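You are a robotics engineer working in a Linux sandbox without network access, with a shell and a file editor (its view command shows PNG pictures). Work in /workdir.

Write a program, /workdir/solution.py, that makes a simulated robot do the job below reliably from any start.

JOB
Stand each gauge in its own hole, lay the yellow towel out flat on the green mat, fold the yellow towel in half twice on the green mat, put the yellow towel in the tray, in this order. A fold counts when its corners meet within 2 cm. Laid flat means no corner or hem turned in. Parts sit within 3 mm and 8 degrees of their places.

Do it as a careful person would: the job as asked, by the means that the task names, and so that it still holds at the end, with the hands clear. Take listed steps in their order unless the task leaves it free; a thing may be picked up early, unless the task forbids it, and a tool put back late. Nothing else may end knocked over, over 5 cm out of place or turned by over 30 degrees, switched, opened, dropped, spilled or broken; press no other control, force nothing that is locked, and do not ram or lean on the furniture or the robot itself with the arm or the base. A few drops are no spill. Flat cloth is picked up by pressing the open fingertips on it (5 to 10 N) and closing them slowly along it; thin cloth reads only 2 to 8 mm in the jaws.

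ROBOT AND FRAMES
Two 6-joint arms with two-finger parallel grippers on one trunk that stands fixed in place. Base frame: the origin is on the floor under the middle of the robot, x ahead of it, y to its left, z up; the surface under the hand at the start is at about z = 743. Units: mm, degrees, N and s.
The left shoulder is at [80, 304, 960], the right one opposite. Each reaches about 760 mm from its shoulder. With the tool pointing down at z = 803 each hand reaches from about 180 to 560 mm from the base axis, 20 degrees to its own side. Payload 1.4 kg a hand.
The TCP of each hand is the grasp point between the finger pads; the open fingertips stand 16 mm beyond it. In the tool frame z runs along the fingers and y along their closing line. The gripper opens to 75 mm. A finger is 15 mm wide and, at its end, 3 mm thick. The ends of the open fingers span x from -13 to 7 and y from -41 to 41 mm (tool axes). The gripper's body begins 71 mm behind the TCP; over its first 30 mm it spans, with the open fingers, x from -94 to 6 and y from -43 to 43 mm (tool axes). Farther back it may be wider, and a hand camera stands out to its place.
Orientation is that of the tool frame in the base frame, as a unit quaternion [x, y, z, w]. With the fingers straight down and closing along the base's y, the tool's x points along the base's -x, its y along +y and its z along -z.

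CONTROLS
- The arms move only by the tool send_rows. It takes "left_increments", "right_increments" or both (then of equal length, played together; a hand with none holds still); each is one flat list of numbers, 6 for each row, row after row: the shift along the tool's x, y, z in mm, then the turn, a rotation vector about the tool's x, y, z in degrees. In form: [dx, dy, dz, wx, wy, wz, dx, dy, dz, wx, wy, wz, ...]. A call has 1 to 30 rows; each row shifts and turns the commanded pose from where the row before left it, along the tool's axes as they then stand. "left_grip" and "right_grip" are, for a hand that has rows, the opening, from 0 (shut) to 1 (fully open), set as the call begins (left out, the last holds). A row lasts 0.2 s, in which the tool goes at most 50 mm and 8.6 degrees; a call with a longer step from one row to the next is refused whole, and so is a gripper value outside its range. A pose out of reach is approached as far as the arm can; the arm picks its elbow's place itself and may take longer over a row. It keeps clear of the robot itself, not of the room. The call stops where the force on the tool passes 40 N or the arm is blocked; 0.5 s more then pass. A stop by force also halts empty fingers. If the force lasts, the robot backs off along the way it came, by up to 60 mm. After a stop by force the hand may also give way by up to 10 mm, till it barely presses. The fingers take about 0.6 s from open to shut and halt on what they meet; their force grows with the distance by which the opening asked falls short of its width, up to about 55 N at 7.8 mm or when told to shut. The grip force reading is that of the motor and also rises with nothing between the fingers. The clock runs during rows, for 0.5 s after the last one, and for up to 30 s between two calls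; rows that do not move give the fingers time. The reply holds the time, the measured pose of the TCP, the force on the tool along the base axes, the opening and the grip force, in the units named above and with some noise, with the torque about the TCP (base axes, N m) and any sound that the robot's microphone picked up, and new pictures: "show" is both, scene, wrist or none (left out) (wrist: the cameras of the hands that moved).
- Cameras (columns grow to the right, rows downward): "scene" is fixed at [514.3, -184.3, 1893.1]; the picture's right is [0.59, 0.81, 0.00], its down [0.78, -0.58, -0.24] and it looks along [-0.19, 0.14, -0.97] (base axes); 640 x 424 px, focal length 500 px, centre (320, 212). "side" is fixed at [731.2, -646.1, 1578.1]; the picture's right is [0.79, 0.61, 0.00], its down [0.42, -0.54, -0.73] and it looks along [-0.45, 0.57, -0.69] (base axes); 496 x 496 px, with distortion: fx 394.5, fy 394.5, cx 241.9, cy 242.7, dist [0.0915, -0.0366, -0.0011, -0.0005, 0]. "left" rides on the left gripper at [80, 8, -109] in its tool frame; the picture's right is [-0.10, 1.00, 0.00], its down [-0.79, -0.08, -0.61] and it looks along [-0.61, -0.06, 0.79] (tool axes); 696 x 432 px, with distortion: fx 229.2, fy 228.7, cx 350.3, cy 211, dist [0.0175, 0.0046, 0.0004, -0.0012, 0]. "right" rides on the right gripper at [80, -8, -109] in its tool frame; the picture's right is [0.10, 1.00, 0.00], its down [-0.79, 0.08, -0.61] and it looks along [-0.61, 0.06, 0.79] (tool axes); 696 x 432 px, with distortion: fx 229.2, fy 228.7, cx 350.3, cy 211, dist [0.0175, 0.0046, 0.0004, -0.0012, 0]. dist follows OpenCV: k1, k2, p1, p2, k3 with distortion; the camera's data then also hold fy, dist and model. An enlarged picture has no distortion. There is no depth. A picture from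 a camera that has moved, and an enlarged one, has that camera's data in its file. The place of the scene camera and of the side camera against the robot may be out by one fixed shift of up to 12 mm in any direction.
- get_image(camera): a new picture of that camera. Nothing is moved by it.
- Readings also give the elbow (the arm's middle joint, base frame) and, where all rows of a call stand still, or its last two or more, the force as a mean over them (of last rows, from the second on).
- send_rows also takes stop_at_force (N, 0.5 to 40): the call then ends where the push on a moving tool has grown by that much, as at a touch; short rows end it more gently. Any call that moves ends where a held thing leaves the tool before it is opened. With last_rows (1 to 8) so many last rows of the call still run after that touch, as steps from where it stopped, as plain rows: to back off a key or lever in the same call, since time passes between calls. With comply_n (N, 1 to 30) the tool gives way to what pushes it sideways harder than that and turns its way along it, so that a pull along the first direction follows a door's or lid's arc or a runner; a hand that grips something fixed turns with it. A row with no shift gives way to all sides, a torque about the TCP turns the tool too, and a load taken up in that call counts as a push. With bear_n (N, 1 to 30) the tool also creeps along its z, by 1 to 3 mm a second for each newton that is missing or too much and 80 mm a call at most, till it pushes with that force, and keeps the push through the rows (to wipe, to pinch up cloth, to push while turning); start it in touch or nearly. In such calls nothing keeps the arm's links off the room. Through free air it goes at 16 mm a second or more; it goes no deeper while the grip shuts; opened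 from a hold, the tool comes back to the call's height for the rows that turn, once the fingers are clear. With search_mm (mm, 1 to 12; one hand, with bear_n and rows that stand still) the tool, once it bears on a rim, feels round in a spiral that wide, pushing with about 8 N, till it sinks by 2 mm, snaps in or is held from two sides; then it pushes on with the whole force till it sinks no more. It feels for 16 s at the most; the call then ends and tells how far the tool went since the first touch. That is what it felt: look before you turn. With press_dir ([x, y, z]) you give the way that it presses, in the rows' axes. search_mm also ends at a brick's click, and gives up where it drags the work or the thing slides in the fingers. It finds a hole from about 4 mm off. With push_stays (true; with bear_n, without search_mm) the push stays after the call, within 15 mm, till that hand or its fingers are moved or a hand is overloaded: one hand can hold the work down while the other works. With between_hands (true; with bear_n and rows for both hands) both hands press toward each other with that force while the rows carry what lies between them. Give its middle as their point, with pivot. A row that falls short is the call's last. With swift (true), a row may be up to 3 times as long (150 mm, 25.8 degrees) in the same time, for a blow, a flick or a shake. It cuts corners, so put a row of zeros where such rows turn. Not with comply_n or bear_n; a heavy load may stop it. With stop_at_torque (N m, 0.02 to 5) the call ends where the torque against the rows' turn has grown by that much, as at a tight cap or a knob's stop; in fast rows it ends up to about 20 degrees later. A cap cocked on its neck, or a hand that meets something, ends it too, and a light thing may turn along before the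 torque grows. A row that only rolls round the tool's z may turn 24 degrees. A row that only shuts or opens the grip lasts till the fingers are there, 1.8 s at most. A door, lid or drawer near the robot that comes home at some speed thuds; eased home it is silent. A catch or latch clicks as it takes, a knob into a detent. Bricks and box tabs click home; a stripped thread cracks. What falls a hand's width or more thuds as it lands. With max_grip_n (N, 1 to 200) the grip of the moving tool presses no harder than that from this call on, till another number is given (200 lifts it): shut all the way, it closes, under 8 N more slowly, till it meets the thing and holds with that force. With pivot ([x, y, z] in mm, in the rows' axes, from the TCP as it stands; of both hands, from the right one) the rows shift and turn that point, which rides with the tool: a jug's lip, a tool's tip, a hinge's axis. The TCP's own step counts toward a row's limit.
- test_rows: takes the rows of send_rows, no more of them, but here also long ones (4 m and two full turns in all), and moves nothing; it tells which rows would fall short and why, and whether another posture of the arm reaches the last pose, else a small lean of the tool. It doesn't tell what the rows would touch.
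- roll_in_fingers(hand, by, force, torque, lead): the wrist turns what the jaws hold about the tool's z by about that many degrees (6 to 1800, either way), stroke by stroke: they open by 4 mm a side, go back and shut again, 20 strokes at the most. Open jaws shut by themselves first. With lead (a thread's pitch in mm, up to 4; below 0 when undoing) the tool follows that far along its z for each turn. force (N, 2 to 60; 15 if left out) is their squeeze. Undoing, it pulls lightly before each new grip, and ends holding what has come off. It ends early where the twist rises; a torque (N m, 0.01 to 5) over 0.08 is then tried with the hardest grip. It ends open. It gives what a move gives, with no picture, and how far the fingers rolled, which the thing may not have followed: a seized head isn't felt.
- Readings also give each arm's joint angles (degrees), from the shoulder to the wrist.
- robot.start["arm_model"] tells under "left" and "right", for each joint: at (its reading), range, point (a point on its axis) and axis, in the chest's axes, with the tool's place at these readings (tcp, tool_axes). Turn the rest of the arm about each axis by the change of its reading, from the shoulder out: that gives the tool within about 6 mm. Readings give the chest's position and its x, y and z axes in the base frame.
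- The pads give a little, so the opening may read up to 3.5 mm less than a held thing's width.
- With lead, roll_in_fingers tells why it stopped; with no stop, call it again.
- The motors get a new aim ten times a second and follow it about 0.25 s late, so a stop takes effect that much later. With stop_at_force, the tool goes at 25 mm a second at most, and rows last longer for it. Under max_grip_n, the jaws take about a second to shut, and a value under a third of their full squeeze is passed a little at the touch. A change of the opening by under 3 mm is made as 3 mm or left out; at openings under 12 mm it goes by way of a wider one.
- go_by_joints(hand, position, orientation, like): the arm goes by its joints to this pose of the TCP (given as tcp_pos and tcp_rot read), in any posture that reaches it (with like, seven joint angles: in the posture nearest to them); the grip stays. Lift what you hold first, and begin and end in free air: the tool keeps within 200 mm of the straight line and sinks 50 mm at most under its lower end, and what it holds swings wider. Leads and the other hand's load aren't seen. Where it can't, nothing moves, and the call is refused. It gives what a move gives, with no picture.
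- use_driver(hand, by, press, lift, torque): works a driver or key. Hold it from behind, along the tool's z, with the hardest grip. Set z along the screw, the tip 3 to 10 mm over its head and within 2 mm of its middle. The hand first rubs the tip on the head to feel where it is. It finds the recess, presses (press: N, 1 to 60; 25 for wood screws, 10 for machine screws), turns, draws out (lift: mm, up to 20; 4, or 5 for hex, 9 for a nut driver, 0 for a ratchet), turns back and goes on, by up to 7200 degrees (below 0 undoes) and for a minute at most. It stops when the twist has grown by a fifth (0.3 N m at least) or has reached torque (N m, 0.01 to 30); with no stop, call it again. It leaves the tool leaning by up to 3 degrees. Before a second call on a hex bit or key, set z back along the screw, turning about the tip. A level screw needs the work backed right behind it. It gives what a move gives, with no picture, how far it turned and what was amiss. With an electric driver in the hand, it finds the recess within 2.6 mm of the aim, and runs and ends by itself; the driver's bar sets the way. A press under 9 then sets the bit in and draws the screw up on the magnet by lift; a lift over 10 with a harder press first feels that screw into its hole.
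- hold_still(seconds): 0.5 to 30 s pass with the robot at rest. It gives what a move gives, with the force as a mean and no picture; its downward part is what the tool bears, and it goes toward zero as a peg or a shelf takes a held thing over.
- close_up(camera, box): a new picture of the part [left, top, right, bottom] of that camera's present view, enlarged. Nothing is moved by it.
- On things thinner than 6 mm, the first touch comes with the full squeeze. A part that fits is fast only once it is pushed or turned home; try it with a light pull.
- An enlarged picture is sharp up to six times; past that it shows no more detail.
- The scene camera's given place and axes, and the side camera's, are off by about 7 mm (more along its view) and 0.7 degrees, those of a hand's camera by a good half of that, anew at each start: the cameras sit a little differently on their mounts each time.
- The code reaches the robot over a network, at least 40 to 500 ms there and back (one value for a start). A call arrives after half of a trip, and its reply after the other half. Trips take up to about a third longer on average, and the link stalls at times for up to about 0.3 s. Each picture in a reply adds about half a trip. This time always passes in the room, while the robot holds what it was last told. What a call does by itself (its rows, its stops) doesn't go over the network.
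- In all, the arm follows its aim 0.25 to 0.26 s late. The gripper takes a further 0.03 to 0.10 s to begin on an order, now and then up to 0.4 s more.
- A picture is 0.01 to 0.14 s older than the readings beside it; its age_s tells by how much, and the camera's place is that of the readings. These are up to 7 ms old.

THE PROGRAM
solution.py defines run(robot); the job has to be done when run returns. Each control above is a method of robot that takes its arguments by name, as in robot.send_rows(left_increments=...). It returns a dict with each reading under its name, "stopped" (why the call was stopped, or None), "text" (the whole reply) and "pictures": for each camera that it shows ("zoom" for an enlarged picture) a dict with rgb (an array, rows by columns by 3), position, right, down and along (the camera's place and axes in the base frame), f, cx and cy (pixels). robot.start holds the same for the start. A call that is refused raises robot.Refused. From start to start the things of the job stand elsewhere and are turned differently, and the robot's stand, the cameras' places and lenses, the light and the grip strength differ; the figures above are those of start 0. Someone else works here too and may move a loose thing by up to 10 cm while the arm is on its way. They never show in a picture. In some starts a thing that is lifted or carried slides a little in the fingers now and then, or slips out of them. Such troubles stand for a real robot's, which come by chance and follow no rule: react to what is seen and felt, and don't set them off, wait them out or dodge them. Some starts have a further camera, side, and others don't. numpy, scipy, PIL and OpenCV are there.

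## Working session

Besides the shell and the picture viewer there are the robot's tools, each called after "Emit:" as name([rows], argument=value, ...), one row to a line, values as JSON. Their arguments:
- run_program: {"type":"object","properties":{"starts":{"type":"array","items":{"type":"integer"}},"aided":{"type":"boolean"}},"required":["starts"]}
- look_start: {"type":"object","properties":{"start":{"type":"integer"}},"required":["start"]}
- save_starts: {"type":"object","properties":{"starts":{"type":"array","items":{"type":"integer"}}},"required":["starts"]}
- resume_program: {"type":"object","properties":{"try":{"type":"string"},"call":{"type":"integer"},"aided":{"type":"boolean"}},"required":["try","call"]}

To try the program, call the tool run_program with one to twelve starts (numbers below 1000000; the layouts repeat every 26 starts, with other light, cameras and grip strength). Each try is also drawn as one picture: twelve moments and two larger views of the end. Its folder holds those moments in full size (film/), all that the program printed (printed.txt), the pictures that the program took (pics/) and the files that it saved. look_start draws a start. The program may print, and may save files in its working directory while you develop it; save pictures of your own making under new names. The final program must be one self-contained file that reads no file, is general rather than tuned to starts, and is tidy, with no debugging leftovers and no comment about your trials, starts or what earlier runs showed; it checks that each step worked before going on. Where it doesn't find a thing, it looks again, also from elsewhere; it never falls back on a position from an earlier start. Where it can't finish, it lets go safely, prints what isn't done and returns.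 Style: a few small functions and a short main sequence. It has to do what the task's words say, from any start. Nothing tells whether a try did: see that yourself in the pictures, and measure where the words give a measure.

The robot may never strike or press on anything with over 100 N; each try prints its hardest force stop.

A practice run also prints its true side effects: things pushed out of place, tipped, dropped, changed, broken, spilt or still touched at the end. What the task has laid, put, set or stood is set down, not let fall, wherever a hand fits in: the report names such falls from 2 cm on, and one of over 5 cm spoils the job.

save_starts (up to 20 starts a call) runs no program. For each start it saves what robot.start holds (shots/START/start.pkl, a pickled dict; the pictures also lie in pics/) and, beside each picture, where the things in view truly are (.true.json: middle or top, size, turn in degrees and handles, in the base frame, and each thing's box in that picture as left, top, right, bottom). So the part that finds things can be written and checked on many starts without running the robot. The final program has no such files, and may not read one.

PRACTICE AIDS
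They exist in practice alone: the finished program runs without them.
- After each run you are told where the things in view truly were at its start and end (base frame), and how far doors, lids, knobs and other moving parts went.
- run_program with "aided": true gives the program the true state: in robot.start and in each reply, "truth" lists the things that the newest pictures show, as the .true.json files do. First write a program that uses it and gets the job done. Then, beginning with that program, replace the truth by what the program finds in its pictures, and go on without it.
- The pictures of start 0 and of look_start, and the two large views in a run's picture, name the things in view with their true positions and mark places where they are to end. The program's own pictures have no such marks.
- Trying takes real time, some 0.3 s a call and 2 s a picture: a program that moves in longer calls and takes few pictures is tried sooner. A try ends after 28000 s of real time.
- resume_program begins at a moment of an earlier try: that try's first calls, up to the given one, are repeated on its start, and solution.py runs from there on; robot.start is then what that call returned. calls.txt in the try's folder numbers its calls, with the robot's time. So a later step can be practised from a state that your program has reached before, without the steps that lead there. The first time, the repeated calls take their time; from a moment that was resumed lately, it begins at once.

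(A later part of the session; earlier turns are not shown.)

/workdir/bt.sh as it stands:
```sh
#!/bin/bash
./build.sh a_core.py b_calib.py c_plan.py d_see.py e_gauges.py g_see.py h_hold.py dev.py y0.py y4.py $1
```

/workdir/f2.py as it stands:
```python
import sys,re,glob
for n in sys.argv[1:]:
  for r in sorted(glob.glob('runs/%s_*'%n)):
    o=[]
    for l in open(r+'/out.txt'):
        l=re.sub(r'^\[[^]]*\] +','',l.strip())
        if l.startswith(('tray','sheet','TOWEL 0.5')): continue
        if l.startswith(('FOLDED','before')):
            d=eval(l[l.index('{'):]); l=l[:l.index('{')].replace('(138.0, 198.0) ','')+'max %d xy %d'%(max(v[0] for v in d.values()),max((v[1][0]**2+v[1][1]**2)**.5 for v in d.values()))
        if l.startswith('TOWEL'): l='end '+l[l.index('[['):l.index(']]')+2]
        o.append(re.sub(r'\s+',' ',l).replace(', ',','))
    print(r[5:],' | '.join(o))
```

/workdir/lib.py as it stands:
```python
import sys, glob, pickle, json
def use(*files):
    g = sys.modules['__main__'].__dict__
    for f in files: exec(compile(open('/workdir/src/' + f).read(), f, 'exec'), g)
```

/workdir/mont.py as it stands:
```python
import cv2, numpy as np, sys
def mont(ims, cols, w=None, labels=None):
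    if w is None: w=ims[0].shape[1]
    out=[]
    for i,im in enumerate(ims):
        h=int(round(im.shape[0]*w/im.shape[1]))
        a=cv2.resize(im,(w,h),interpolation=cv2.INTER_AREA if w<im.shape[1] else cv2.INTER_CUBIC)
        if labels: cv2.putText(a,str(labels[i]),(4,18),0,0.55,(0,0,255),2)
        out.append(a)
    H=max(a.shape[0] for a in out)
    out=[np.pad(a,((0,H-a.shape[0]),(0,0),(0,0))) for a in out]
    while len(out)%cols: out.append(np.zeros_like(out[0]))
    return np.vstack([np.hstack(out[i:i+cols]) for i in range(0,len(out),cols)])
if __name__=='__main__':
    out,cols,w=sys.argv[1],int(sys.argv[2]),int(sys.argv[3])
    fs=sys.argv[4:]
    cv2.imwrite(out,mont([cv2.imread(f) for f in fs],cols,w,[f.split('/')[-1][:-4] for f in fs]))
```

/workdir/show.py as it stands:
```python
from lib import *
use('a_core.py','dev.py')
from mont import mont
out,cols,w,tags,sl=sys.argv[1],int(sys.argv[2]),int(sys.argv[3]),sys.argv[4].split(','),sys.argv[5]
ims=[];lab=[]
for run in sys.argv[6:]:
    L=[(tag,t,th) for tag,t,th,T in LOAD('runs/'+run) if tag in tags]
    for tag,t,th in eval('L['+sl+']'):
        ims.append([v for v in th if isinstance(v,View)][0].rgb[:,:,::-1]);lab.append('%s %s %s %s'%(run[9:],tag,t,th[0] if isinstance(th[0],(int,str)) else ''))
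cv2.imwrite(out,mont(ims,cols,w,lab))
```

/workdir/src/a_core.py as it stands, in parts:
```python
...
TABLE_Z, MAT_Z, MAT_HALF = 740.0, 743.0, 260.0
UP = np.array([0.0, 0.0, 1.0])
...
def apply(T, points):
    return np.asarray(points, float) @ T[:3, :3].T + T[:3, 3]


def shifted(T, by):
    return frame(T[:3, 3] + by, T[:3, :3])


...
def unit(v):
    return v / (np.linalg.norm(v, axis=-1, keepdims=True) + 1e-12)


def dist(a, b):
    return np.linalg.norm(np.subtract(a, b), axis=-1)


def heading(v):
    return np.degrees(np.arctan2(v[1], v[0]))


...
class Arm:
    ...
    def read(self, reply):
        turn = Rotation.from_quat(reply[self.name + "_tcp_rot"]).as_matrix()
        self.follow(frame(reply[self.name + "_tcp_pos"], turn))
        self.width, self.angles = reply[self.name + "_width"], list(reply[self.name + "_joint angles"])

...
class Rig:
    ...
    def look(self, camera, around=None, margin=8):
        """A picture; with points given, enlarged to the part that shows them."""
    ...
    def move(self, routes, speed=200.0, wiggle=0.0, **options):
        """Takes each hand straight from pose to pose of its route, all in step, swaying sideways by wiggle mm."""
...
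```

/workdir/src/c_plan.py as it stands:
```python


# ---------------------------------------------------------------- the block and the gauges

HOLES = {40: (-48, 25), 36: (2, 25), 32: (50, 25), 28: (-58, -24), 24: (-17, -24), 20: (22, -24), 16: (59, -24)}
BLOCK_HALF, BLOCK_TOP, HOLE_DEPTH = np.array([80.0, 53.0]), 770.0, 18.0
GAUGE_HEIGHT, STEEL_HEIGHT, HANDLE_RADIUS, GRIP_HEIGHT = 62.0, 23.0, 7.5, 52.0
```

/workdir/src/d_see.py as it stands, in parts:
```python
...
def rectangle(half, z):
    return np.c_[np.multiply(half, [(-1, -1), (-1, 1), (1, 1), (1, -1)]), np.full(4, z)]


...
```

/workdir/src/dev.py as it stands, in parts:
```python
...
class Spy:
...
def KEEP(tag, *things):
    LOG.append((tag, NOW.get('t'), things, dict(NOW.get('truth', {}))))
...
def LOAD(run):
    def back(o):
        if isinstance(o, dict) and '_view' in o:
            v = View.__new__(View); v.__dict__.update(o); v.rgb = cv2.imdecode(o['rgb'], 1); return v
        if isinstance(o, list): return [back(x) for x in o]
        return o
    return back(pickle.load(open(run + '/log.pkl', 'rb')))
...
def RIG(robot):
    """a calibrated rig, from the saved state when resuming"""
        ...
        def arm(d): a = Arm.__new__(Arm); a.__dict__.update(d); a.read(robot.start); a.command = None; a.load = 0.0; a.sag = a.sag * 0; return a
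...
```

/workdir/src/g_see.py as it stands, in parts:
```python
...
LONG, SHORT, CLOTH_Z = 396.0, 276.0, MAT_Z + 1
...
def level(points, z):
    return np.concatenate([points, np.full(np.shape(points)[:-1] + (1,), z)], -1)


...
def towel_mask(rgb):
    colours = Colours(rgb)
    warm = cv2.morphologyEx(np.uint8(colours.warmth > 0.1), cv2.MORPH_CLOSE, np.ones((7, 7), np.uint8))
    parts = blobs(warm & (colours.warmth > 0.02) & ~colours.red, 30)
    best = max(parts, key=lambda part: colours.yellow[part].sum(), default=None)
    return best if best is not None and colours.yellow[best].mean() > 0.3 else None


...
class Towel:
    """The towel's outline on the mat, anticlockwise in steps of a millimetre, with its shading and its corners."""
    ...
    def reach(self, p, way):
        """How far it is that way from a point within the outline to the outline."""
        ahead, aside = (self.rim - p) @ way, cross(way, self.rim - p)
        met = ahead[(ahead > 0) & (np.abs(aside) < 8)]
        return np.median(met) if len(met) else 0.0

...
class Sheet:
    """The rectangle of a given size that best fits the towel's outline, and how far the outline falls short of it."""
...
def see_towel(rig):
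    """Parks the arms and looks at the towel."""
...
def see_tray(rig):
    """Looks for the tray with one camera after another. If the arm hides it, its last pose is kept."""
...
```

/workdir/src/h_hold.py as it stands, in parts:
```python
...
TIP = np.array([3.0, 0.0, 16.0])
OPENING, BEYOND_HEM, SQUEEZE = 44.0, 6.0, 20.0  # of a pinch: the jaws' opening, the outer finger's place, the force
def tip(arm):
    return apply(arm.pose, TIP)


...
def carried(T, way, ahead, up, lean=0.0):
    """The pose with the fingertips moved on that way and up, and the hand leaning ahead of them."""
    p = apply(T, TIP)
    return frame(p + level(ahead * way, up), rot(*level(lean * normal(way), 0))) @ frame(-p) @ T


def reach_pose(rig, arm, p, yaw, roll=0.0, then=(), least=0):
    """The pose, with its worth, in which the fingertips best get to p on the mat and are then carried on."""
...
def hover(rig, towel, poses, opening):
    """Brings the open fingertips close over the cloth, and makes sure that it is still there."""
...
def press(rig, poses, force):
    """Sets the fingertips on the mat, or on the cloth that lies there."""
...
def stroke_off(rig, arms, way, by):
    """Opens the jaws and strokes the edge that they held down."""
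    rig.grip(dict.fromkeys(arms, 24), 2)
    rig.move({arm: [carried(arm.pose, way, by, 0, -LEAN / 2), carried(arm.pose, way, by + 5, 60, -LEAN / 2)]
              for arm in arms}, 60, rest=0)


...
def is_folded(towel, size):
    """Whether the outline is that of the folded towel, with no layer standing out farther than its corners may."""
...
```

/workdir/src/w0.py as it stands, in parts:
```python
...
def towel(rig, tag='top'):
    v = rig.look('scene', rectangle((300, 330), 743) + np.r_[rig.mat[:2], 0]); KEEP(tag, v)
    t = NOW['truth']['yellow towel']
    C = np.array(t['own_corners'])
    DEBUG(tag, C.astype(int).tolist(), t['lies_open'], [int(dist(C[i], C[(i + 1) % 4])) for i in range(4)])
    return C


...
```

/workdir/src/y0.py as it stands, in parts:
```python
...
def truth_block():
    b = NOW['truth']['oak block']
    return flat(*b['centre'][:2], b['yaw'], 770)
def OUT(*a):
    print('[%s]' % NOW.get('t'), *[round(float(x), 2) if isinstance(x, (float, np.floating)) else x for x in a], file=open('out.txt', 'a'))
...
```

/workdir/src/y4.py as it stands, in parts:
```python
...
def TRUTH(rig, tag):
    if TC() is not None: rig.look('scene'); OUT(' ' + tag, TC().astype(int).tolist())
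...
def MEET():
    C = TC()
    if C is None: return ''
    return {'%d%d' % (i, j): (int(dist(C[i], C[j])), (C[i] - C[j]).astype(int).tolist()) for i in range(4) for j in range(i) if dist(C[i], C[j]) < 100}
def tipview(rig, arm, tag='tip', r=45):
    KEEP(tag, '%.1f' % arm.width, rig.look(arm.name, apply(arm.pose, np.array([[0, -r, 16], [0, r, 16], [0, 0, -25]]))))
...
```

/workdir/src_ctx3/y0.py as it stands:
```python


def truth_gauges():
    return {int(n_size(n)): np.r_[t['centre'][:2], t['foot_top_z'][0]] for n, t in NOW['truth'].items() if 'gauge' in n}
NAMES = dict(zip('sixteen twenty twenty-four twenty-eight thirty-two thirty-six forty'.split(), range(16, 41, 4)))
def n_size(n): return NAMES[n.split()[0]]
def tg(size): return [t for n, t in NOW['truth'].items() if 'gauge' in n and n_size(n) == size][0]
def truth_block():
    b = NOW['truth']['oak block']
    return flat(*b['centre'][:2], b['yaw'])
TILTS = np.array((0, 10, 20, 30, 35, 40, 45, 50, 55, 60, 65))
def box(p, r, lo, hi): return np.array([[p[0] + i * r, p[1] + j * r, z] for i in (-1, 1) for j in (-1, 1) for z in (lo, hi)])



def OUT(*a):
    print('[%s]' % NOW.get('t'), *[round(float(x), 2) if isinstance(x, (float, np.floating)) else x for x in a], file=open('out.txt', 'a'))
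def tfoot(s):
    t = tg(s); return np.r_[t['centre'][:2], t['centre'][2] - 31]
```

Emit:
resume_program(try="054_start8", call=102, aided=true)

```text
start 8: the program ran to its end; ended at 247 s after 32 calls; force stops 0; side effects: none; picture: runs/057_start8/film.png
truly, at the start (base frame, mm): oak block middle [532.0, 297.0, 755.0], turned -72.0 degrees; sixteen millimetre gauge middle [416.0, 358.0, 771.0], turned -154.0 degrees; twenty millimetre gauge middle [356.0, 326.0, 771.0], turned -8.0 degrees; twenty-four millimetre gauge middle [359.0, 259.0, 771.0], turned -20.0 degrees; twenty-eight millimetre gauge middle [295.0, 363.0, 771.0], turned 137.0 degrees; thirty-two millimetre gauge middle [416.0, 302.0, 771.0], turned 71.0 degrees; thirty-six millimetre gauge middle [380.0, 416.0, 771.0], turned 33.0 degrees; forty millimetre gauge middle [601.0, 451.0, 771.0], turned -25.0 degrees; yellow towel middle [364.0, -148.0, 764.0], its own corners [[345.0, -200.0, 744.0], [413.0, -244.0, 757.0], [444.0, -191.0, 744.0], [337.0, 3.0, 744.0]], 27% lying open; green mat top [505.0, -50.0, 743.0], turned -90.0 degrees; tray top [420.0, -435.0, 744.0], turned -90.0 degrees
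truly, at the end (base frame, mm): oak block middle [532.0, 297.0, 755.0], turned -72.0 degrees; sixteen millimetre gauge middle [416.0, 358.0, 771.0], turned -154.0 degrees; twenty millimetre gauge middle [356.0, 326.0, 771.0], turned -8.0 degrees; twenty-four millimetre gauge middle [359.0, 259.0, 771.0], turned -20.0 degrees; twenty-eight millimetre gauge middle [295.0, 363.0, 771.0], turned 137.0 degrees; thirty-two millimetre gauge middle [416.0, 302.0, 771.0], turned 71.0 degrees; thirty-six millimetre gauge middle [380.0, 416.0, 771.0], turned 33.0 degrees; forty millimetre gauge middle [601.0, 451.0, 771.0], turned -25.0 degrees; yellow towel middle [401.0, -29.0, 745.0], its own corners [[467.0, -225.0, 744.0], [464.0, -218.0, 746.0], [459.0, 164.0, 755.0], [457.0, 166.0, 752.0]], 52% lying open; green mat top [505.0, -50.0, 743.0], turned -90.0 degrees; tray top [420.0, -435.0, 744.0], turned -90.0 degrees; tray middle [420.0, -435.0, 755.0], turned -90.0 degrees
real 71 cpu 1
```

```bash
cd /workdir && python3 f2.py 056 057; python3 show.py v/a.png 6 310 mid,towel 1: 056_start5 057_start8
```

```text
056_start5 PARAMS opening=34 | before max 4 xy 4 | plan 2.0 right [-0. -1.] -0.49 40 | touch [-1.3 -1.9 6.2] | closed 2.6 [-1.1 10.2 9. ] | pinched [[459,-204,744],[459,-197,746],[444,138,775],[440,151,772]] | w 2.6 [406.6 163.2 752. ] | apex [[459,-204,744],[459,-197,746],[450,-21,915],[443,-16,912]] | w 2.6 [406.2 -9.4 900.6] | laid [[459,-204,744],[459,-197,746],[450,-210,775],[441,-205,774]] | w 2.6 [ 405.6 -193. 755.5] | end [[459,-204,744],[461,-198,745],[455,-224,744],[456,-211,746]] | FOLDED [2.4 5.9 5.8 7.3] max 26 xy 26
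057_start8 PARAMS opening=34 | before max 7 xy 7 | plan 3.0 right [ 0. -1.] 1.06 30 | astray right [ 58.1 79.3 22.7 62.7 -25.6 -56.5] [ 0.1 -0.4 3.1 -0.2 0. -0.1] | astray right [ 58.1 79.2 25.6 59.9 -25.6 -56.5] [ 0.1 -0.4 0.5 2.2 0. -0.2] | touch [-5.5 -5.9 5.8] | closed 0.0 [-4. 11.7 7.2] | pinched [[466,-225,744],[464,-217,746],[459,165,755],[457,167,751]] | w 0.0 [398.9 156.9 750.2] | apex [[466,-225,744],[464,-217,746],[460,164,754],[457,166,752]] | w 0.0 [406.8 -17.6 902.2] | laid [[466,-225,744],[464,-217,746],[460,164,754],[457,166,752]] | w 0.0 [ 409.5 -201.8 752.5] | FOLDED [ 0. 0.7 204. 202. ] max 7 xy 7
```

View /workdir/v/a.png

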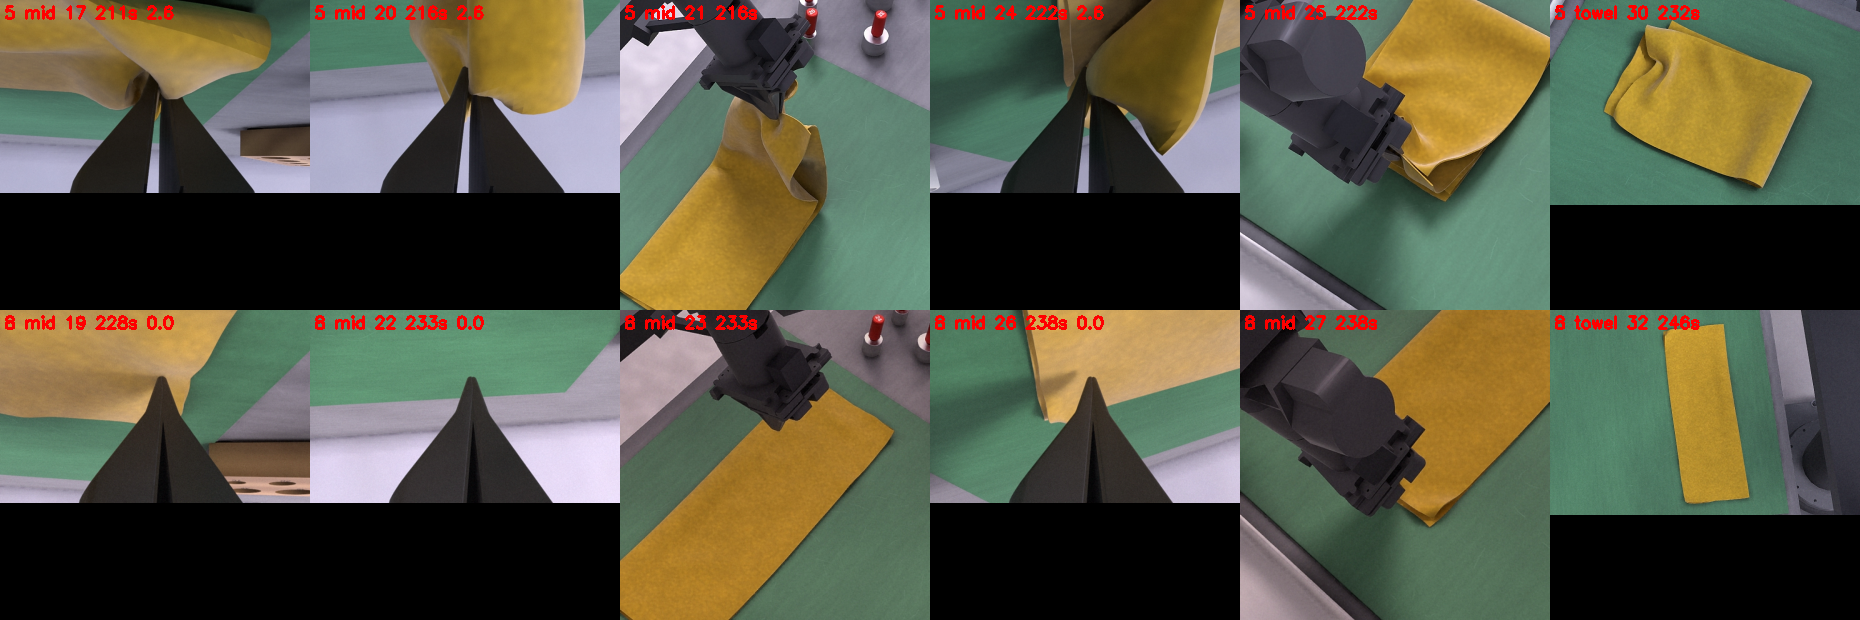

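```bash
cd /workdir && cat > src/z12.py <<'E'

def POP():
    L = open('/workdir/queue.txt').read().splitlines(); open('/workdir/queue.txt', 'w').write('\n'.join(L[1:]))
    OUT('PARAMS', L[0]); return eval('dict(%s)' % L[0])
def snap(rig, arm, tag, side=0):
    TRUTH(rig, tag); OUT('   w', arm.width, tip(arm)); tipview(rig, arm, 'mid', 70)
    if side: KEEP('mid', rig.look('side' if 'side' in rig.fixed else 'scene', tip(arm) + np.array([(a, b, c) for a in (-80, 80) for b in (-80, 80) for c in (-side, 20)])))

def see_corner(rig, arm, guess, inward):
    """The corner of the towel that the hand's camera sees near the guess."""
    view = rig.look(arm.name, level(guess + rectangle((75, 75), 0)[:, :2], CLOTH_Z))
    mask = towel_mask(view.rgb); KEEP('corner', view)
    corners = [] if mask is None else Towel(arm.name, view, mask).corners
    near = [c.at for c in corners if dist(c.at, guess) < 55 and c.inward @ inward > 0.85]
    found = min(near, key=lambda p: dist(p, guess), default=guess)
    OUT('corner', found - guess, len(near), found)
    return found

def main(robot):
    P = POP(); rig = RIG(robot); rig.block = truth_block(); rig.tray = None
    see_tray(rig); towel = see_towel(rig); arm = rig.right
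    sheet = Sheet(towel, (SHORT / 2, LONG)); OUT('before', MEET())
    opening, beyond, lean, side = P.get('opening', 34), P.get('beyond', 8), P.get('lean', 25), P.get('side', 60)
    taken = opening - beyond
    out, way = sheet.axes
    p = sheet.middle - (LONG / 2 - 25) * way
    p = p + (towel.reach(p, out) - side) * out
    p = p - (towel.reach(p, -way) - taken) * way
    flap, short = LONG / 2 - taken, P.get('short', 15)
    course = [(-2 * flap + flap - 10, flap - 15, lean / 2), (-flap + 25, flap - 25 - short, lean), (-45 - short, 45, lean), (-15 - short, 25, lean), (P.get('extra', 0), P.get('low', 10), lean)]
    end = max(rig.mat[1] - MAT_HALF + 215, -20) - taken - p[1]
    worth, T = reach_pose(rig, arm, p, heading(way) - 90, -3.0, then=[(way, end + ahead, up, l) for ahead, up, l in course])
    OUT('plan', worth, end, heading(-T[:, 0]), int(np.degrees(np.arccos(-T[2, 2]))))
    U = carried(T, way, -opening / 2, 0)
    hover(rig, towel, {arm: U}, opening); press(rig, {arm: U}, P.get('force', 7.0)); off = tip(arm) - apply(U, TIP); OUT('touch', off)
    rig.move({arm: [carried(T, way, P.get('lead', 6), -2)]}, P.get('speed', 40), pressing=True, grips={arm: 0}, max_grip_n=SQUEEZE, rest=5)
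    arm.load = 0; OUT('closed', arm.width, tip(arm) - apply(T, TIP))
    snap(rig, arm, 'pinched')
    offset = (taken + off[:2] @ way) * way + (side - off[:2] @ out) * out
    corner = p + end * way + offset
    def route(steps): return [carried(shifted(T, level(corner - offset - p, 0)), way, *step) for step in steps]
    rig.move({arm: [shifted(T, 12 * UP)] + route([(taken - 304, 150, 0), course[0]])}, 100)
    corner = see_corner(rig, arm, corner, -unit(out + way)); snap(rig, arm, 'apex', 180)
    rig.move({arm: route(course[1:3])}, 80)
    corner = see_corner(rig, arm, corner, -unit(out + way))
    rig.move({arm: route(course[3:])}, 60); snap(rig, arm, 'laid', 20)
    stroke_off(rig, [arm], way, taken + 10)
    is_folded(see_towel(rig), (SHORT / 2, LONG / 2))
E
./bt.sh z12.py; cat > queue.txt <<'E'
opening=34
opening=34
opening=34
E
```

```text
(no output)
```

Emit:
resume_program(try="054_start5", call=90, aided=true)

```text
start 5: the program ran to its end; ended at 234 s after 33 calls; force stops 0; side effects: none; picture: runs/058_start5/film.png
truly, at the start (base frame, mm): oak block middle [611.0, 345.0, 755.0], turned 42.0 degrees; sixteen millimetre gauge middle [448.0, 433.0, 771.0], turned -42.0 degrees; twenty millimetre gauge middle [328.0, 221.0, 771.0], turned 70.0 degrees; twenty-four millimetre gauge middle [300.0, 270.0, 771.0], turned -142.0 degrees; twenty-eight millimetre gauge middle [396.0, 407.0, 771.0], turned -97.0 degrees; thirty-two millimetre gauge middle [401.0, 265.0, 771.0], turned -100.0 degrees; thirty-six millimetre gauge middle [371.0, 339.0, 771.0], turned 86.0 degrees; forty millimetre gauge middle [374.0, 499.0, 771.0], turned -69.0 degrees; yellow towel middle [331.0, -192.0, 763.0], its own corners [[317.0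, -240.0, 744.0], [427.0, -219.0, 773.0], [438.0, -172.0, 744.0], [235.0, -97.0, 743.0]], 27% lying open; green mat top [505.0, -50.0, 743.0], turned -90.0 degrees; tray top [420.0, -435.0, 744.0], turned -90.0 degrees; tray middle [420.0, -435.0, 755.0], turned -90.0 degrees
truly, at the end (base frame, mm): oak block middle [611.0, 345.0, 755.0], turned 42.0 degrees; sixteen millimetre gauge middle [448.0, 433.0, 771.0], turned -42.0 degrees; twenty millimetre gauge middle [328.0, 221.0, 771.0], turned 70.0 degrees; twenty-four millimetre gauge middle [300.0, 270.0, 771.0], turned -142.0 degrees; twenty-eight millimetre gauge middle [396.0, 407.0, 771.0], turned -97.0 degrees; thirty-two millimetre gauge middle [401.0, 265.0, 771.0], turned -100.0 degrees; thirty-six millimetre gauge middle [371.0, 339.0, 771.0], turned 86.0 degrees; forty millimetre gauge middle [374.0, 499.0, 771.0], turned -69.0 degrees; yellow towel middle [413.0, -89.0, 749.0], its own corners [[546.0, -138.0, 744.0], [459.0, -9.0, 758.0], [467.0, 21.0, 744.0], [434.0, 51.0, 754.0]], 36% lying open; green mat top [505.0, -50.0, 743.0], turned -90.0 degrees; tray top [420.0, -435.0, 744.0], turned -90.0 degrees; tray middle [420.0, -435.0, 755.0], turned -90.0 degrees
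real 91 cpu 1
```

Emit:
resume_program(try="054_start8", call=102, aided=true)

```text
start 8: the program ran to its end; ended at 243 s after 32 calls; force stops 0; side effects: none; picture: runs/059_start8/film.png
truly, at the start (base frame, mm): oak block middle [532.0, 297.0, 755.0], turned -72.0 degrees; sixteen millimetre gauge middle [416.0, 358.0, 771.0], turned -154.0 degrees; twenty millimetre gauge middle [356.0, 326.0, 771.0], turned -8.0 degrees; twenty-four millimetre gauge middle [359.0, 259.0, 771.0], turned -20.0 degrees; twenty-eight millimetre gauge middle [295.0, 363.0, 771.0], turned 137.0 degrees; thirty-two millimetre gauge middle [416.0, 302.0, 771.0], turned 71.0 degrees; thirty-six millimetre gauge middle [380.0, 416.0, 771.0], turned 33.0 degrees; forty millimetre gauge middle [601.0, 451.0, 771.0], turned -25.0 degrees; yellow towel middle [364.0, -148.0, 764.0], its own corners [[345.0, -200.0, 744.0], [413.0, -244.0, 757.0], [444.0, -191.0, 744.0], [337.0, 3.0, 744.0]], 27% lying open; green mat top [505.0, -50.0, 743.0], turned -90.0 degrees; tray top [420.0, -435.0, 744.0], turned -90.0 degrees
truly, at the end (base frame, mm): oak block middle [532.0, 297.0, 755.0], turned -72.0 degrees; sixteen millimetre gauge middle [416.0, 358.0, 771.0], turned -154.0 degrees; twenty millimetre gauge middle [356.0, 326.0, 771.0], turned -8.0 degrees; twenty-four millimetre gauge middle [359.0, 259.0, 771.0], turned -20.0 degrees; twenty-eight millimetre gauge middle [295.0, 363.0, 771.0], turned 137.0 degrees; thirty-two millimetre gauge middle [416.0, 302.0, 771.0], turned 71.0 degrees; thirty-six millimetre gauge middle [380.0, 416.0, 771.0], turned 33.0 degrees; forty millimetre gauge middle [601.0, 451.0, 771.0], turned -25.0 degrees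; yellow towel middle [396.0, -96.0, 747.0], its own corners [[454.0, -35.0, 749.0], [452.0, -14.0, 761.0], [456.0, 0.0, 753.0], [455.0, 1.0, 751.0]], 26% lying open; green mat top [505.0, -50.0, 743.0], turned -90.0 degrees; tray top [420.0, -435.0, 744.0], turned -90.0 degrees; tray middle [420.0, -435.0, 755.0], turned -90.0 degrees
real 79 cpu 1
```

```bash
cd /workdir && python3 f2.py 058 059; python3 show.py v/a.png 8 235 mid,towel,corner 1: 058_start5 059_start8
```

```text
058_start5 PARAMS opening=34 | before max 4 xy 4 | plan 5.5 149.11 -0.49 5 | touch [-1. -0.6 -0.5] | closed 2.0 [ 3.3 -3.1 0.8] | pinched [[460,-216,744],[449,-218,745],[463,171,753],[460,174,753]] | w 2.0 [ 406.8 -198.2 743.8] | corner [ 7.2 20.6] 1 [473.2 -0.5] | apex [[481,-214,746],[439,-252,903],[473,3,744],[436,40,754]] | w 1.8 [ 403.4 -228.1 898.9] | corner [0.8 4.1] 1 [474. 3.7] | astray right [ 42.5 85.8 13.2 92.9 -21.2 -45.8] [ 0. -6.1 14.8 -7.6 -1.4 0.7] | laid [[546,-149,744],[428,-48,771],[473,4,744],[436,40,754]] | w 1.8 [410.7 -29.4 746.6] | end [[546,-138,744],[459,-9,758],[467,21,744],[434,51,754]] | FOLDED [-31. 94.9 -19. -21.2] max 65 xy 65
059_start8 PARAMS opening=34 | before max 7 xy 7 | plan 5.5 156.17 1.05 5 | touch [-2.1 -0.4 -0.9] | closed 1.9 [ 5.3 -7.3 0.6] | pinched [[462,-224,744],[459,-203,764],[460,160,754],[456,164,753]] | w 1.9 [ 414.2 -209.5 743.6] | corner [-4.5 20.6] 1 [463.2 1.4] | apex [[450,-252,869],[455,-222,912],[459,-9,754],[455,-6,753]] | w 1.9 [ 409.1 -228.7 899.4] | corner [ 4.3 -2.2] 1 [467.5 -0.8] | laid [[453,-49,767],[456,-28,762],[460,-9,751],[456,-5,752]] | w 2.2 [406.3 -30.2 755.9] | end [[454,-35,749],[452,-14,761],[456,0,753],[455,1,751]] | FOLDED [2.4 0.1 5. 4.9] max 36 xy 36
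```

View /workdir/v/a.png

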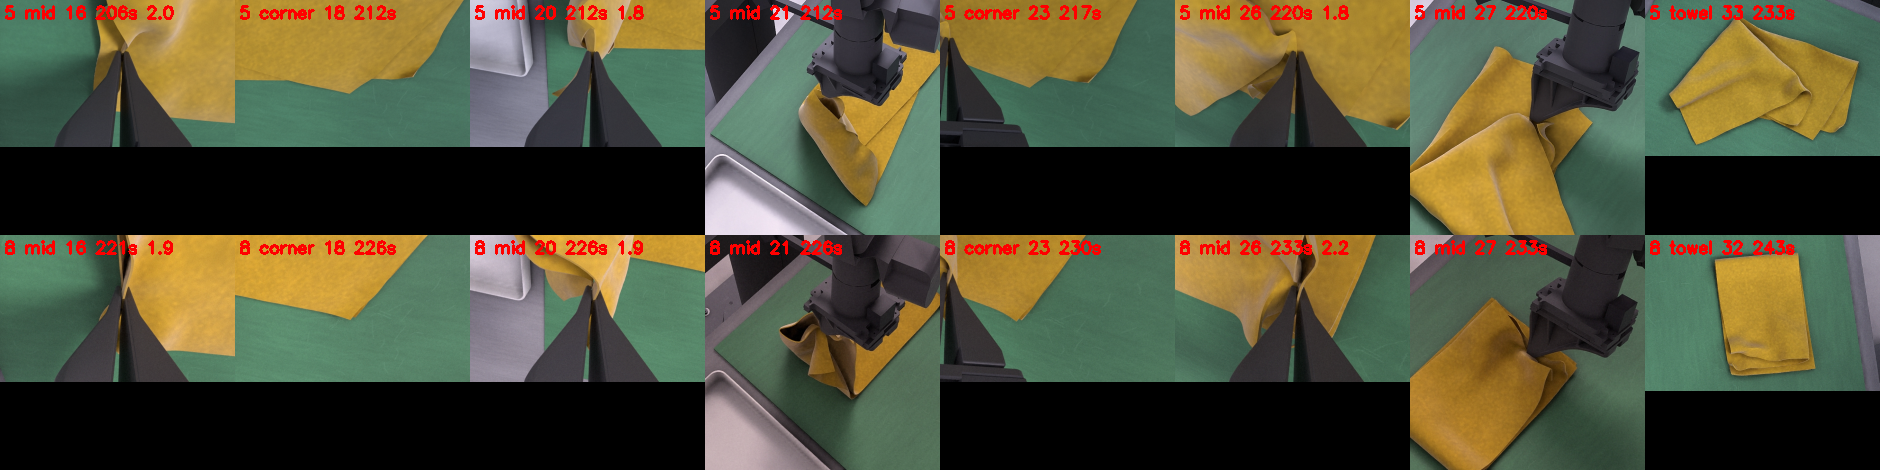

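```bash
cd /workdir && python3 - <<'E'
from lib import *
use('a_core.py','dev.py')
from mont import mont
ims=[];lab=[]
for run,tag,k in [('059_start8','corner',0),('059_start8','corner',1),('059_start8','mid',0),('056_start5','mid',0),('059_start8','mid',3),('059_start8','towel',1)]:
    L=[l for l in LOAD('runs/'+run) if l[0]==tag]; tag,t,th,T=L[k]
    ims.append([v for v in th if isinstance(v,View)][0].rgb[:,:,::-1]);lab.append('%s %s %s'%(run,tag,t))
cv2.imwrite('v/a.png',mont(ims,3,600,lab))
E
```

```text
(no output)
```

View /workdir/v/a.png

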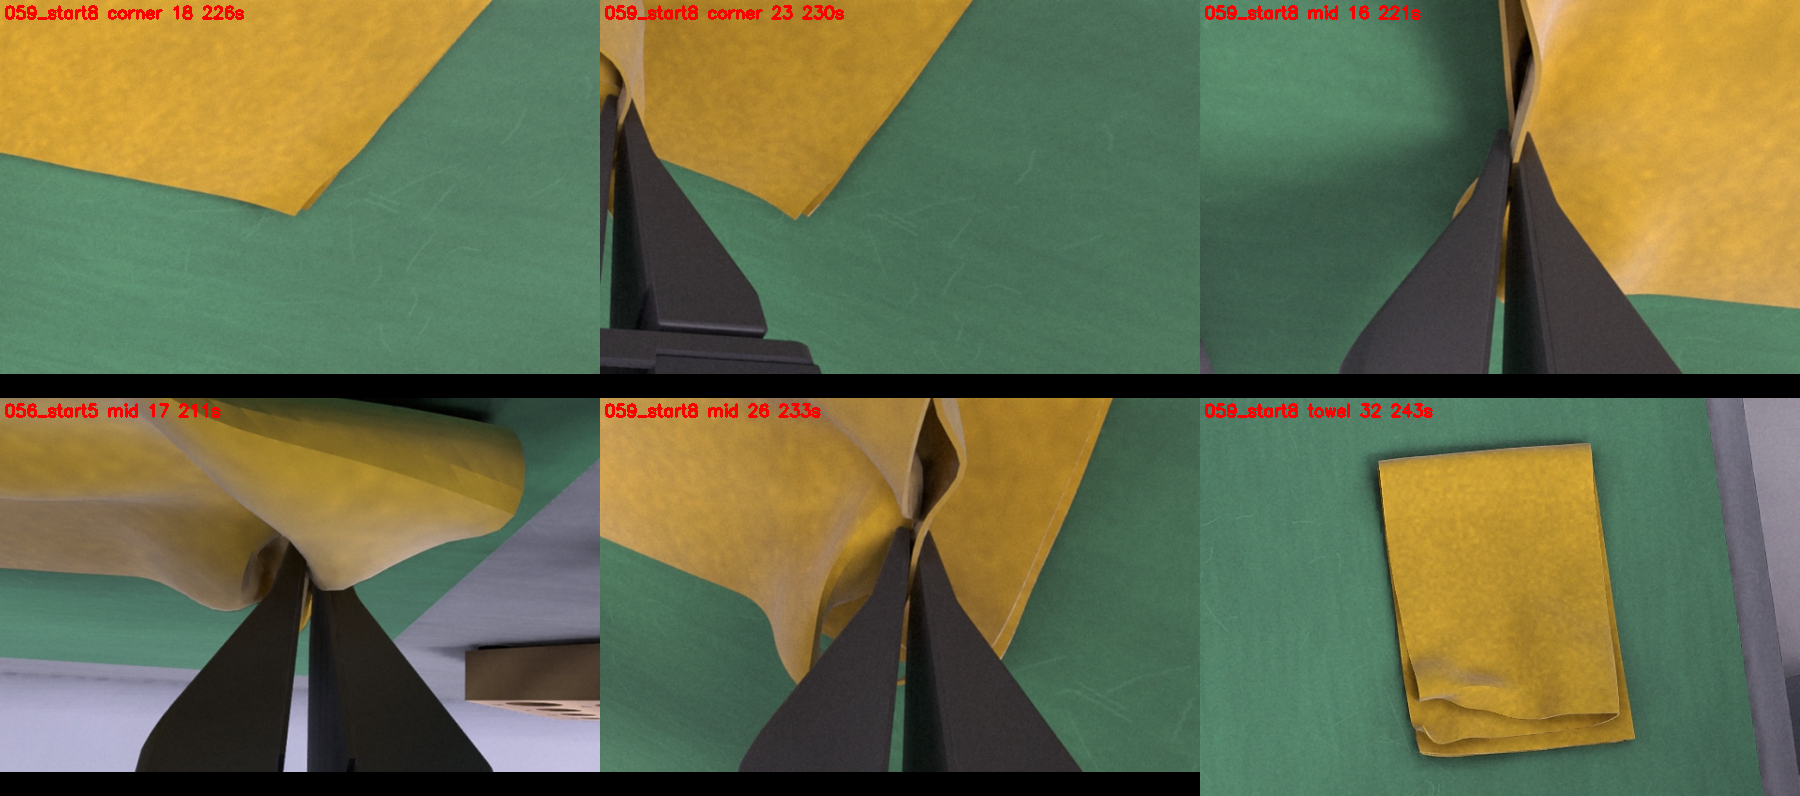

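```bash
cd /workdir && sed -i 's/end = max(rig.mat\[1\] - MAT_HALF + 215, -20)/end = max(rig.mat[1] - MAT_HALF + 210, -40)/; s/taken - 304, 150, 0/taken - 322, 150, 0/; s/P.get(.lean., 25)/P.get("lean", 15)/' src/z12.py && ./bt.sh z12.py; cat > queue.txt <<'E'
opening=50, beyond=10
opening=50, beyond=10
opening=50, beyond=10
E
```

```text
(no output)
```

Emit:
resume_program(try="054_start5", call=90, aided=true)

```text
start 5: the program ran to its end; ended at 231 s after 32 calls; force stops 0; side effects: none; picture: runs/060_start5/film.png
truly, at the start (base frame, mm): oak block middle [611.0, 345.0, 755.0], turned 42.0 degrees; sixteen millimetre gauge middle [448.0, 433.0, 771.0], turned -42.0 degrees; twenty millimetre gauge middle [328.0, 221.0, 771.0], turned 70.0 degrees; twenty-four millimetre gauge middle [300.0, 270.0, 771.0], turned -142.0 degrees; twenty-eight millimetre gauge middle [396.0, 407.0, 771.0], turned -97.0 degrees; thirty-two millimetre gauge middle [401.0, 265.0, 771.0], turned -100.0 degrees; thirty-six millimetre gauge middle [371.0, 339.0, 771.0], turned 86.0 degrees; forty millimetre gauge middle [374.0, 499.0, 771.0], turned -69.0 degrees; yellow towel middle [331.0, -192.0, 763.0], its own corners [[317.0, -240.0, 744.0], [427.0, -219.0, 773.0], [438.0, -172.0, 744.0], [235.0, -97.0, 743.0]], 27% lying open; green mat top [505.0, -50.0, 743.0], turned -90.0 degrees; tray top [420.0, -435.0, 744.0], turned -90.0 degrees; tray middle [420.0, -435.0, 755.0], turned -90.0 degrees
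truly, at the end (base frame, mm): oak block middle [611.0, 345.0, 755.0], turned 42.0 degrees; sixteen millimetre gauge middle [448.0, 433.0, 771.0], turned -42.0 degrees; twenty millimetre gauge middle [328.0, 221.0, 771.0], turned 70.0 degrees; twenty-four millimetre gauge middle [300.0, 270.0, 771.0], turned -142.0 degrees; twenty-eight millimetre gauge middle [396.0, 407.0, 771.0], turned -97.0 degrees; thirty-two millimetre gauge middle [401.0, 265.0, 771.0], turned -100.0 degrees; thirty-six millimetre gauge middle [371.0, 339.0, 771.0], turned 86.0 degrees; forty millimetre gauge middle [374.0, 499.0, 771.0], turned -69.0 degrees; yellow towel middle [393.0, -152.0, 747.0], its own corners [[459.0, -76.0, 752.0], [457.0, -64.0, 762.0], [454.0, -63.0, 751.0], [452.0, -59.0, 752.0]], 27% lying open; green mat top [505.0, -50.0, 743.0], turned -90.0 degrees; tray top [420.0, -435.0, 744.0], turned -90.0 degrees; tray middle [420.0, -435.0, 755.0], turned -90.0 degrees
real 99 cpu 1
```

Emit:
resume_program(try="054_start8", call=102, aided=true)

```text
start 8: the program ran to its end; ended at 243 s after 32 calls; force stops 0; side effects: none; picture: runs/061_start8/film.png
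truly, at the start (base frame, mm): oak block middle [532.0, 297.0, 755.0], turned -72.0 degrees; sixteen millimetre gauge middle [416.0, 358.0, 771.0], turned -154.0 degrees; twenty millimetre gauge middle [356.0, 326.0, 771.0], turned -8.0 degrees; twenty-four millimetre gauge middle [359.0, 259.0, 771.0], turned -20.0 degrees; twenty-eight millimetre gauge middle [295.0, 363.0, 771.0], turned 137.0 degrees; thirty-two millimetre gauge middle [416.0, 302.0, 771.0], turned 71.0 degrees; thirty-six millimetre gauge middle [380.0, 416.0, 771.0], turned 33.0 degrees; forty millimetre gauge middle [601.0, 451.0, 771.0], turned -25.0 degrees; yellow towel middle [364.0, -148.0, 764.0], its own corners [[345.0, -200.0, 744.0], [413.0, -244.0, 757.0], [444.0, -191.0, 744.0], [337.0, 3.0, 744.0]], 27% lying open; green mat top [505.0, -50.0, 743.0], turned -90.0 degrees; tray top [420.0, -435.0, 744.0], turned -90.0 degrees
truly, at the end (base frame, mm): oak block middle [532.0, 297.0, 755.0], turned -72.0 degrees; sixteen millimetre gauge middle [416.0, 358.0, 771.0], turned -154.0 degrees; twenty millimetre gauge middle [356.0, 326.0, 771.0], turned -8.0 degrees; twenty-four millimetre gauge middle [359.0, 259.0, 771.0], turned -20.0 degrees; twenty-eight millimetre gauge middle [295.0, 363.0, 771.0], turned 137.0 degrees; thirty-two millimetre gauge middle [416.0, 302.0, 771.0], turned 71.0 degrees; thirty-six millimetre gauge middle [380.0, 416.0, 771.0], turned 33.0 degrees; forty millimetre gauge middle [601.0, 451.0, 771.0], turned -25.0 degrees; yellow towel middle [426.0, -159.0, 747.0], its own corners [[493.0, -72.0, 760.0], [490.0, -70.0, 759.0], [488.0, -70.0, 748.0], [484.0, -67.0, 747.0]], 27% lying open; green mat top [505.0, -50.0, 743.0], turned -90.0 degrees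; tray top [420.0, -435.0, 744.0], turned -90.0 degrees; tray middle [420.0, -435.0, 755.0], turned -90.0 degrees
real 82 cpu 1
```

Emit:
resume_program(try="054_start7", call=121, aided=true)

```text
start 7: the program ran to its end; ended at 272 s after 32 calls; force stops 0; side effects: none; picture: runs/062_start7/film.png
truly, at the start (base frame, mm): oak block middle [613.0, 405.0, 755.0], turned 13.0 degrees; sixteen millimetre gauge middle [356.0, 399.0, 771.0], turned 4.0 degrees; twenty millimetre gauge middle [457.0, 529.0, 771.0], turned -146.0 degrees; twenty-four millimetre gauge middle [474.0, 462.0, 771.0], turned 29.0 degrees; twenty-eight millimetre gauge middle [400.0, 371.0, 771.0], turned 151.0 degrees; thirty-two millimetre gauge middle [360.0, 500.0, 771.0], turned -91.0 degrees; thirty-six millimetre gauge middle [525.0, 589.0, 771.0], turned 156.0 degrees; forty millimetre gauge middle [330.0, 564.0, 771.0], turned -46.0 degrees; yellow towel middle [376.0, -97.0, 762.0], its own corners [[378.0, -144.0, 744.0], [473.0, -140.0, 744.0], [461.0, -54.0, 744.0], [324.0, 23.0, 744.0]], 31% lying open; green mat top [555.0, 50.0, 743.0], turned -90.0 degrees; tray top [470.0, -335.0, 744.0], turned -90.0 degrees
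truly, at the end (base frame, mm): oak block middle [613.0, 405.0, 755.0], turned 13.0 degrees; sixteen millimetre gauge middle [356.0, 399.0, 771.0], turned 4.0 degrees; twenty millimetre gauge middle [457.0, 529.0, 771.0], turned -146.0 degrees; twenty-four millimetre gauge middle [474.0, 462.0, 771.0], turned 29.0 degrees; twenty-eight millimetre gauge middle [400.0, 371.0, 771.0], turned 151.0 degrees; thirty-two millimetre gauge middle [360.0, 500.0, 771.0], turned -91.0 degrees; thirty-six millimetre gauge middle [525.0, 589.0, 771.0], turned 156.0 degrees; forty millimetre gauge middle [330.0, 564.0, 771.0], turned -46.0 degrees; yellow towel middle [425.0, -96.0, 748.0], its own corners [[495.0, -20.0, 761.0], [467.0, -21.0, 762.0], [485.0, -2.0, 748.0], [482.0, 1.0, 747.0]], 27% lying open; green mat top [555.0, 50.0, 743.0], turned -90.0 degrees; tray top [470.0, -335.0, 744.0], turned -90.0 degrees; tray middle [470.0, -335.0, 755.0], turned -90.0 degrees
real 83 cpu 1
```

```bash
cd /workdir && python3 f2.py 060 061 062; cat > s2.py <<'E'
from lib import *
use('a_core.py','dev.py')
from mont import mont
import glob
ims=[];lab=[]
sel=eval(sys.argv[1])
for n in sys.argv[2:]:
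  for run in sorted(glob.glob('runs/%s_*'%n)):
    A=LOAD(run)
    for tag,k in sel:
        L=[l for l in A if l[0]==tag]; tag,t,th,T=L[min(k,len(L)-1)]
        ims.append([v for v in th if isinstance(v,View)][0].rgb[:,:,::-1]);lab.append('%s %s %s'%(run[5:],tag,th[0] if isinstance(th[0],str) else ''))
cv2.imwrite('v/a.png',mont(ims,len(sel) if len(sel)>2 else 4,360,lab))
E
python3 s2.py "[('mid',0),('mid',2),('mid',3),('towel',-1)]" 060 061 062
```

```text
060_start5 PARAMS opening=50,beyond=10 | before max 4 xy 4 | plan 6.0 101.11 -0.49 3 | touch [-1.4 -0.5 -0.6] | closed 3.3 [-0.2 4.7 0.4] | pinched [[438,-205,751],[439,-195,764],[463,169,753],[460,172,753]] | w 3.3 [ 403.4 -176.4 743.4] | corner [ -9.5 -16.6] 1 [456.7 -57.6] | apex [[448,-263,895],[450,-257,893],[454,-64,753],[451,-61,753]] | w 3.1 [ 403.2 -247.6 885.4] | corner [6. 2.2] 1 [462.7 -55.4] | laid [[435,-121,777],[449,-108,756],[453,-63,753],[450,-60,753]] | w 3.1 [400.3 -96. 756.6] | end [[459,-76,752],[457,-64,762],[454,-63,751],[452,-59,752]] | FOLDED [2.6 2.8 2.4 2.2] max 18 xy 18
061_start8 PARAMS opening=50,beyond=10 | before max 7 xy 7 | plan 6.0 108.17 1.05 3 | touch [-0.4 -0.5 -1.2] | closed 9.3 [-1.2 -0.2 -0.4] | pinched [[457,-206,744],[456,-208,752],[459,163,755],[456,165,751]] | w 9.3 [ 407.5 -188.4 742.6] | corner [ 25.8 -28.2] 1 [492.3 -67.6] | apex [[463,-251,888],[462,-251,895],[489,-75,753],[483,-70,753]] | w 4.3 [ 409.2 -249.1 885.6] | corner [3.6 0.8] 1 [495.9 -66.8] | laid [[487,-115,758],[487,-112,764],[488,-75,755],[482,-69,753]] | w 4.3 [ 433.2 -108.8 754.3] | end [[493,-72,760],[490,-70,759],[488,-70,748],[484,-67,747]] | FOLDED [3.3 6.3 3.4 2.2] max 16 xy 10
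062_start7 PARAMS opening=50,beyond=10 | before max 4 xy 4 | plan 6.0 116.97 2.3 3 | touch [-0.4 -0.5 0. ] | closed 7.6 [-2.3 -4. 0.8] | pinched [[456,-180,744],[447,-178,745],[458,198,755],[454,200,754]] | w 7.6 [ 410.1 -160.3 743.8] | corner [19.1 -1.5] 1 [485.5 0.9] | apex [[462,-218,894],[452,-210,883],[487,-10,753],[479,-3,753]] | w 2.9 [ 414.1 -207.1 885.9] | corner [2.9 3. ] 2 [488.4 3.9] | laid [[477,-52,770],[468,-47,755],[487,-10,753],[479,-3,753]] | w 3.1 [429.2 -41.5 758.8] | end [[495,-20,761],[467,-21,762],[485,-2,748],[482,1,747]] | FOLDED [ 2.3 8.7 -2.3 0.8] max 30 xy 28
```

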